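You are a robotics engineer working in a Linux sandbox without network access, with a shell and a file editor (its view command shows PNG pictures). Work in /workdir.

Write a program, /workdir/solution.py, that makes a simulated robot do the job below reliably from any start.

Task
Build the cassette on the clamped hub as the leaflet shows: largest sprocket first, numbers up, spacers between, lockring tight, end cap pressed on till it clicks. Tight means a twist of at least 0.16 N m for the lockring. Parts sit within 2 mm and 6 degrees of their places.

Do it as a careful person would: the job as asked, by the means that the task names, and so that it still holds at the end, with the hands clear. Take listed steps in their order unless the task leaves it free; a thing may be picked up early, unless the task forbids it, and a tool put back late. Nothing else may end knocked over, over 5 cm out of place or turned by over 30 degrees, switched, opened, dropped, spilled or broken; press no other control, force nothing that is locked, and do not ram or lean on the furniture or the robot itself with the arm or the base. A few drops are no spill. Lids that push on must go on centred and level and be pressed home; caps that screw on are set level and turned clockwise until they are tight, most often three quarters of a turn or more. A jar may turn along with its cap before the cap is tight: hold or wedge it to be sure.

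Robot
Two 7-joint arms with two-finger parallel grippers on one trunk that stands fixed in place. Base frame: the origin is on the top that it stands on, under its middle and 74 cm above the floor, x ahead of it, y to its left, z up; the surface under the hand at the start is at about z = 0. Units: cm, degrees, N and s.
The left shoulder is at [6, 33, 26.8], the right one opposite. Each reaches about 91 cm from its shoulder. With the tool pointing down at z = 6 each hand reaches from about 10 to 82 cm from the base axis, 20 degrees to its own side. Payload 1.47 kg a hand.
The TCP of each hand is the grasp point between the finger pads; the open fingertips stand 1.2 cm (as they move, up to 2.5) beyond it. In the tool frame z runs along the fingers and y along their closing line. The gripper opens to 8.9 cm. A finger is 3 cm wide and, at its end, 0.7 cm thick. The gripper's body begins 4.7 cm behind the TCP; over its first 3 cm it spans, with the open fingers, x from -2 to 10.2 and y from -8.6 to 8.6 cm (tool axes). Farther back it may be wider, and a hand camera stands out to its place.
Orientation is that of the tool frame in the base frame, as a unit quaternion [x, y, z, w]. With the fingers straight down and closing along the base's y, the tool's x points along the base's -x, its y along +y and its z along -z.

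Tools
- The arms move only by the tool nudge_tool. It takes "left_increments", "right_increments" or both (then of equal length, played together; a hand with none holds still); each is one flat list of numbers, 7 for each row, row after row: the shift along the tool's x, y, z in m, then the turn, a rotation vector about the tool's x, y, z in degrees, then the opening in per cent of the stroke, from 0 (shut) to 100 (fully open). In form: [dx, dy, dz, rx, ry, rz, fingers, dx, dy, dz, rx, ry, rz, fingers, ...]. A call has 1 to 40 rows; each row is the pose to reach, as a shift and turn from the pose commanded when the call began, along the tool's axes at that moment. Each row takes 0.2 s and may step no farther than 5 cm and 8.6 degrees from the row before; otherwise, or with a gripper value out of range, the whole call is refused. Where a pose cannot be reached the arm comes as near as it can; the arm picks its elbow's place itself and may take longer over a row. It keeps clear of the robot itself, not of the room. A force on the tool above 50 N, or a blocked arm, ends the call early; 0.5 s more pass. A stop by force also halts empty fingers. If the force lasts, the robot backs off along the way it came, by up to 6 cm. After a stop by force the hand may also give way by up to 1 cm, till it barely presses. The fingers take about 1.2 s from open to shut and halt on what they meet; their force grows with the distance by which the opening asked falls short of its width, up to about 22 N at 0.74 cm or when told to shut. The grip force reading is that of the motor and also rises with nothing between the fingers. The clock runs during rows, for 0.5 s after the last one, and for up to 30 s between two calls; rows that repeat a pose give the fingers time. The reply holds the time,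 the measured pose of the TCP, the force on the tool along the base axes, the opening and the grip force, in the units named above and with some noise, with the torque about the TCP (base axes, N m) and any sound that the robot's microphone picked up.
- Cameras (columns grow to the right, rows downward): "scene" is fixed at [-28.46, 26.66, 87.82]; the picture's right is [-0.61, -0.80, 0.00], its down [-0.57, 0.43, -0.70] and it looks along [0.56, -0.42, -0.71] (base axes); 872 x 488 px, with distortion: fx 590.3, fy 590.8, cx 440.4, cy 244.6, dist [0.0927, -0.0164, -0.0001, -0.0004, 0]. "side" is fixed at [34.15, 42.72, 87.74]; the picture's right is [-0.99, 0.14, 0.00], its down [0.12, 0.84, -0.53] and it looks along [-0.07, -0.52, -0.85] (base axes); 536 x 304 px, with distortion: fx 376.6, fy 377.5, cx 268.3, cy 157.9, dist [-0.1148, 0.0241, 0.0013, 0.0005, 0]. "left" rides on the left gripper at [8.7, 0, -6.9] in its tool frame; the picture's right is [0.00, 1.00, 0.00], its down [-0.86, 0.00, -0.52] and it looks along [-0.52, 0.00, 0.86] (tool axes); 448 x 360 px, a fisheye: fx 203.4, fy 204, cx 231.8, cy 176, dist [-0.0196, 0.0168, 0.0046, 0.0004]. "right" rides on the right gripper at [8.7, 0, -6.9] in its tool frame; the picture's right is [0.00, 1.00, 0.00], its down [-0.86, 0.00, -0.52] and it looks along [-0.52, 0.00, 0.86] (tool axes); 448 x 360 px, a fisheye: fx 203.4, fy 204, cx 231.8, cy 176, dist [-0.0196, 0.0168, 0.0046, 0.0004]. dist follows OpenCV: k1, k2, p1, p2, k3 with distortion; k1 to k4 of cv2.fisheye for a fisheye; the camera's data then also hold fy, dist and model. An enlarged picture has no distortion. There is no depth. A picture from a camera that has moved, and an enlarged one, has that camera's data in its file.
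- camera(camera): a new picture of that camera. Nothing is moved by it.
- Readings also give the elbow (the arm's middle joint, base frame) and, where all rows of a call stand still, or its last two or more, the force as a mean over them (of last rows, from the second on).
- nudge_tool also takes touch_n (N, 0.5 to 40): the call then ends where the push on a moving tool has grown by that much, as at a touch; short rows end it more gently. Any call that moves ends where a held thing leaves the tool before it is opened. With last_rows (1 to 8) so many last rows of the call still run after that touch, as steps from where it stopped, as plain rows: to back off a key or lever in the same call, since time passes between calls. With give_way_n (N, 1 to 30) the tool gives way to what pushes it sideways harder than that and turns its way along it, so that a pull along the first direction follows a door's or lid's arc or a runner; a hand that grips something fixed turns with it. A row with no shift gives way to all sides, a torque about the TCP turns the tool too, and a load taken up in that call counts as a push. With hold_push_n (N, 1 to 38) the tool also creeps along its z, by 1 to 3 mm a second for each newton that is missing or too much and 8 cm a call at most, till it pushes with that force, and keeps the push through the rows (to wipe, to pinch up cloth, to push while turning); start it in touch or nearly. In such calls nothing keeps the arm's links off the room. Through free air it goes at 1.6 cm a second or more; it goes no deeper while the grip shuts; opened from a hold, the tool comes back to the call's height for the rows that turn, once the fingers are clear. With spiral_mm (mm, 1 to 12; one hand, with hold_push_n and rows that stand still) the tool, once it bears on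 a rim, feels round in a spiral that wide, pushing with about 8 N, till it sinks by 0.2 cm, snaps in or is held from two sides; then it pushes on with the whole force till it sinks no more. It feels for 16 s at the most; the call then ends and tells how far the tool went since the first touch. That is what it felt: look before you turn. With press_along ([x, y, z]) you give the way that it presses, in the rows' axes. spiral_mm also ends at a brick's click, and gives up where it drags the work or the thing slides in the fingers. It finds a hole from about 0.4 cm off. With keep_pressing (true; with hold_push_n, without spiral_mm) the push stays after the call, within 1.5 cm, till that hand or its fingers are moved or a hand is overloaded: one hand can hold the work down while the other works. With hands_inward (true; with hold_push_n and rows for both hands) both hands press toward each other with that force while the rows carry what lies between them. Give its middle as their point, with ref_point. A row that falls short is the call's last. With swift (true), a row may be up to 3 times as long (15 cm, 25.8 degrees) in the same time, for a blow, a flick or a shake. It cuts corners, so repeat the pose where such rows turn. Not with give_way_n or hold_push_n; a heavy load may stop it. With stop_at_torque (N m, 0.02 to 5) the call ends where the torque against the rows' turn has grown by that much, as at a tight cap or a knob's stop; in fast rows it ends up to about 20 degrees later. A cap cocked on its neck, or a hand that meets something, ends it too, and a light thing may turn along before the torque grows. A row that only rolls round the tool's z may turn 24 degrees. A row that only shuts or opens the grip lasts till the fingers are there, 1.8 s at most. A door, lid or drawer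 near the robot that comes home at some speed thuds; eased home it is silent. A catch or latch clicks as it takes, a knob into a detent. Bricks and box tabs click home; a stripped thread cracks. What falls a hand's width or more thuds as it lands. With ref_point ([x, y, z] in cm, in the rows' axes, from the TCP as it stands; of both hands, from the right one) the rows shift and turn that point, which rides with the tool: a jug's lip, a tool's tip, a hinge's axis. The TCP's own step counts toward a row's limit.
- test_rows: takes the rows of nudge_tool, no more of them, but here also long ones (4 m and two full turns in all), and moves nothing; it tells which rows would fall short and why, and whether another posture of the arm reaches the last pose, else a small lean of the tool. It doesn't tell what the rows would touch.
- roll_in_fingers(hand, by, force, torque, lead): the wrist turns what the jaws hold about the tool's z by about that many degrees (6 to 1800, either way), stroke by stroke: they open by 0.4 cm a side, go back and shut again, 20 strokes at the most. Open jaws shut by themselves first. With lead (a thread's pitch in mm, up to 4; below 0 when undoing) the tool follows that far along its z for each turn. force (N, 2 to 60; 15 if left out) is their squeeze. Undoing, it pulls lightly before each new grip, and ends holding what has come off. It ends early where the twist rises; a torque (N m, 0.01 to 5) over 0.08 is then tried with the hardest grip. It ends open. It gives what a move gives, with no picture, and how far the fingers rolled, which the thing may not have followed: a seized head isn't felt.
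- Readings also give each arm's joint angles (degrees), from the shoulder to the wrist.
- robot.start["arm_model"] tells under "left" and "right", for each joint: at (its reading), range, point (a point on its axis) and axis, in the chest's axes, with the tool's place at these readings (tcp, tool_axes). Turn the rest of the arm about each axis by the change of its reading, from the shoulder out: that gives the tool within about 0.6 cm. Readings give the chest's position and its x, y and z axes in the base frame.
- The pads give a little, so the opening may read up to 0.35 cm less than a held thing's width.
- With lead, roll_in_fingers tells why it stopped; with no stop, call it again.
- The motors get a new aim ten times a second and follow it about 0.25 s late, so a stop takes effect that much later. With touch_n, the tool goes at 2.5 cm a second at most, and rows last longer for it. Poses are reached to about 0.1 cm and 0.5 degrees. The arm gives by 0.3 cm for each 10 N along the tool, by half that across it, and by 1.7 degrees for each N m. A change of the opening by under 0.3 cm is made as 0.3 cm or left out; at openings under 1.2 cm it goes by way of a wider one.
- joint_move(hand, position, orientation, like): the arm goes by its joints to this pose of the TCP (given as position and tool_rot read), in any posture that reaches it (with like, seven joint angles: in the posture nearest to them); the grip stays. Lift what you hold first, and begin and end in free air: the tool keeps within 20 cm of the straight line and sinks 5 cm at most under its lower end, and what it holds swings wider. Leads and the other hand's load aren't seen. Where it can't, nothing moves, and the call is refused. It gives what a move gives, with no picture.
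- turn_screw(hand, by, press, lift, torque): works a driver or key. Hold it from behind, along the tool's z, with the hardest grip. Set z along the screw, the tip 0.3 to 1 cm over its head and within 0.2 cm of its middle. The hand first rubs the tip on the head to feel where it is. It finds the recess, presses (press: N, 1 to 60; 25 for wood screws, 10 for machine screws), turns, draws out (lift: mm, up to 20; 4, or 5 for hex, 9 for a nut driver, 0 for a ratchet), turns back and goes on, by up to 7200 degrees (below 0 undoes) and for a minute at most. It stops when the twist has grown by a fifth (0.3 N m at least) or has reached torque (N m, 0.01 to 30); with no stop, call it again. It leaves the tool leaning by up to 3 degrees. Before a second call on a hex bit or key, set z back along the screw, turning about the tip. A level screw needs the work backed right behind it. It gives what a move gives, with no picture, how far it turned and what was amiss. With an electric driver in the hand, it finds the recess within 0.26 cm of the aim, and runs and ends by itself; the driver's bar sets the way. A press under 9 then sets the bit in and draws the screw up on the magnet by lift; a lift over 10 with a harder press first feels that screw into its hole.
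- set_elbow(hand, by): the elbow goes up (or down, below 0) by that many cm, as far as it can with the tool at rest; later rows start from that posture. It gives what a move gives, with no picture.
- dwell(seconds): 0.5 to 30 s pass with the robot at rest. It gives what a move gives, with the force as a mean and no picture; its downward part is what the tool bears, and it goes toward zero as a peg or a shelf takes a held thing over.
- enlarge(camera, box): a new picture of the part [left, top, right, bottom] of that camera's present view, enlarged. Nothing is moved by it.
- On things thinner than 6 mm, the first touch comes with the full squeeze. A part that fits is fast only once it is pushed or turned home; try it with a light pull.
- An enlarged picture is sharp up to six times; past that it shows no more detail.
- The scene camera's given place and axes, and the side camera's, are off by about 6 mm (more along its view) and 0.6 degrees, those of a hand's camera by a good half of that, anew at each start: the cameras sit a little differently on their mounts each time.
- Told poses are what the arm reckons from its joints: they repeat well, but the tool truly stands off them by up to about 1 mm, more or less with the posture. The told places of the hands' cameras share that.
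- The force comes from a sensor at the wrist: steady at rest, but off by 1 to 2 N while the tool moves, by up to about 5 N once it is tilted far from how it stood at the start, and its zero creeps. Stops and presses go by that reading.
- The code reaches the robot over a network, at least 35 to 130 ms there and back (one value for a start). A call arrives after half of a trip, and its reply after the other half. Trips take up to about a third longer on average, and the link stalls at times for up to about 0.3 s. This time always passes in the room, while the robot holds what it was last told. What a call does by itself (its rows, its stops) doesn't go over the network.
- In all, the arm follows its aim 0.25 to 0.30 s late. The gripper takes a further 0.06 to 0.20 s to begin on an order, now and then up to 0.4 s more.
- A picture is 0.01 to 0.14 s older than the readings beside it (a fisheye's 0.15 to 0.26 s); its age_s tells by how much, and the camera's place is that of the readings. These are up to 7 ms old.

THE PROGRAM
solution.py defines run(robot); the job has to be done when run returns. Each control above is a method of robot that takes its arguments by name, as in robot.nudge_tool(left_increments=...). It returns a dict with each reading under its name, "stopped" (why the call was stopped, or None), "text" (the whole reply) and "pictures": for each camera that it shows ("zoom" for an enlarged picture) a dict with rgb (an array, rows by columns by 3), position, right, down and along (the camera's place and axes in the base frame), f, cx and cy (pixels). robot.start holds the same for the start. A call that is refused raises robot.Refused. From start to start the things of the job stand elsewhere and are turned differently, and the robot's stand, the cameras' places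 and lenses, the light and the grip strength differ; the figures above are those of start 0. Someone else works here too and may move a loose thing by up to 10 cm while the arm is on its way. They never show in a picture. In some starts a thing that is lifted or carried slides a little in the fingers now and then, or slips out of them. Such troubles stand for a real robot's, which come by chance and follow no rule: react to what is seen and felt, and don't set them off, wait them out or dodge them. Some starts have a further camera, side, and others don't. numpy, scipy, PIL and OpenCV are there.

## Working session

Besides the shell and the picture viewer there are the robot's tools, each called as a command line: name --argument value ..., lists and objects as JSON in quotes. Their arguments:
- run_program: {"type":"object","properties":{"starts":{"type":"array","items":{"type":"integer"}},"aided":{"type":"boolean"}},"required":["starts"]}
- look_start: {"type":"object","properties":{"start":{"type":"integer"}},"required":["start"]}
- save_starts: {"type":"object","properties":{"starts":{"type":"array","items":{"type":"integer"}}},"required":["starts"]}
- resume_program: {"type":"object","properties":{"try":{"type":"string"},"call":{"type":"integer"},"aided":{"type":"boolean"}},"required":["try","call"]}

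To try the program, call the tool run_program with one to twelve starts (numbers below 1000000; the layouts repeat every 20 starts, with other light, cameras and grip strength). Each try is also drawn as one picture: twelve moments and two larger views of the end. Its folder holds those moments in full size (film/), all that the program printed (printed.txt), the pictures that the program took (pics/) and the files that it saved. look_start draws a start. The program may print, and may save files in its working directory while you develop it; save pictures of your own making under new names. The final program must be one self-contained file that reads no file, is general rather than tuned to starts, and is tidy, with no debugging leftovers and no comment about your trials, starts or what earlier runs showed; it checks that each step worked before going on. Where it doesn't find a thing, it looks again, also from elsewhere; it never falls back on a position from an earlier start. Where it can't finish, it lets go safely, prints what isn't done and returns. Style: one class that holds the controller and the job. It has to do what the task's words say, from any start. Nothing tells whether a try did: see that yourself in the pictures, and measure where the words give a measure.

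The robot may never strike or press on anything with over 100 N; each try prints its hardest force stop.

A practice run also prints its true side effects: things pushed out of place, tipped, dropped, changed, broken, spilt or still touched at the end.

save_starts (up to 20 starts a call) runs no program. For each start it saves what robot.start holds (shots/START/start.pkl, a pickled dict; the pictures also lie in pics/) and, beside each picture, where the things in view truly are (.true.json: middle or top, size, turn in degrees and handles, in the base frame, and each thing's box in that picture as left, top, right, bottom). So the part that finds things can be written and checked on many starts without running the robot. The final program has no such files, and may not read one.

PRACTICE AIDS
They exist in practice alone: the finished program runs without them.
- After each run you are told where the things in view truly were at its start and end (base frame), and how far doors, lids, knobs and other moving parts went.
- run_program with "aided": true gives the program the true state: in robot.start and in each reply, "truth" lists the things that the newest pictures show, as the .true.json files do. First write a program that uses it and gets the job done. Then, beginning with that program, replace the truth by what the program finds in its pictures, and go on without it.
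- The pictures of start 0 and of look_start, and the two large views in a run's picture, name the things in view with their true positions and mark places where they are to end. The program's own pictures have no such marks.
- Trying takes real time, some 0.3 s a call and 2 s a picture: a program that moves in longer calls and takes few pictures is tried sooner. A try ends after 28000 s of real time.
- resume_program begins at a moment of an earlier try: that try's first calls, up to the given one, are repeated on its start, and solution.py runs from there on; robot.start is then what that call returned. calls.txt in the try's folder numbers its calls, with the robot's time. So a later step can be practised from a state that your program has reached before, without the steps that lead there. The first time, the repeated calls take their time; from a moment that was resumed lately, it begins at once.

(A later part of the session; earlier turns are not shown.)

View /workdir/v/c.png

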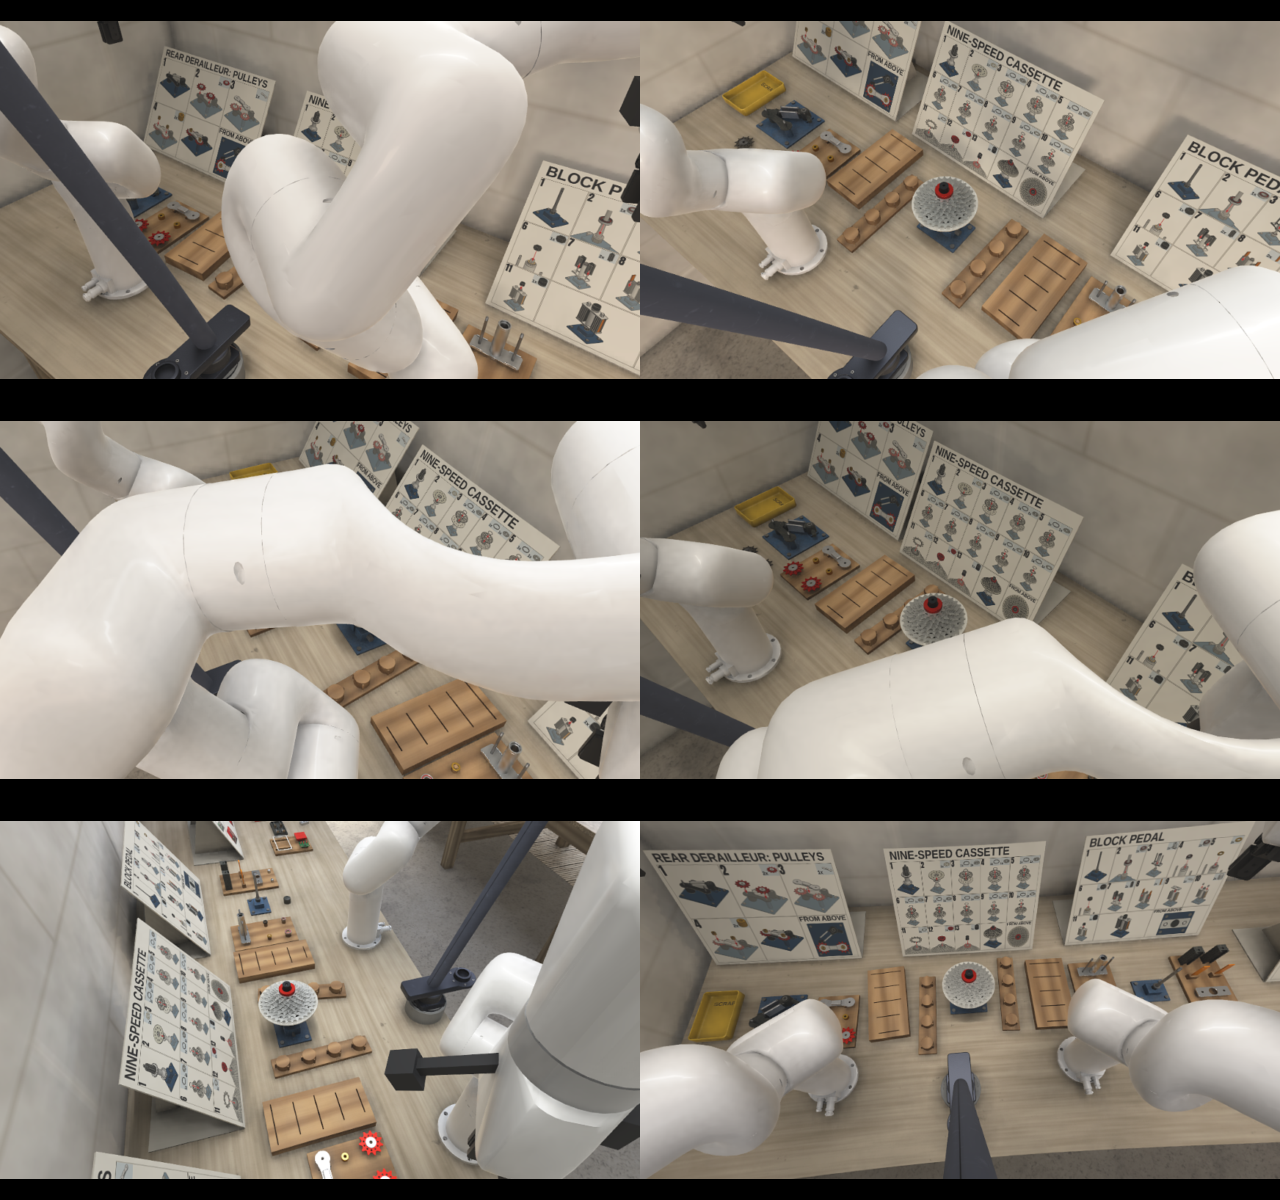

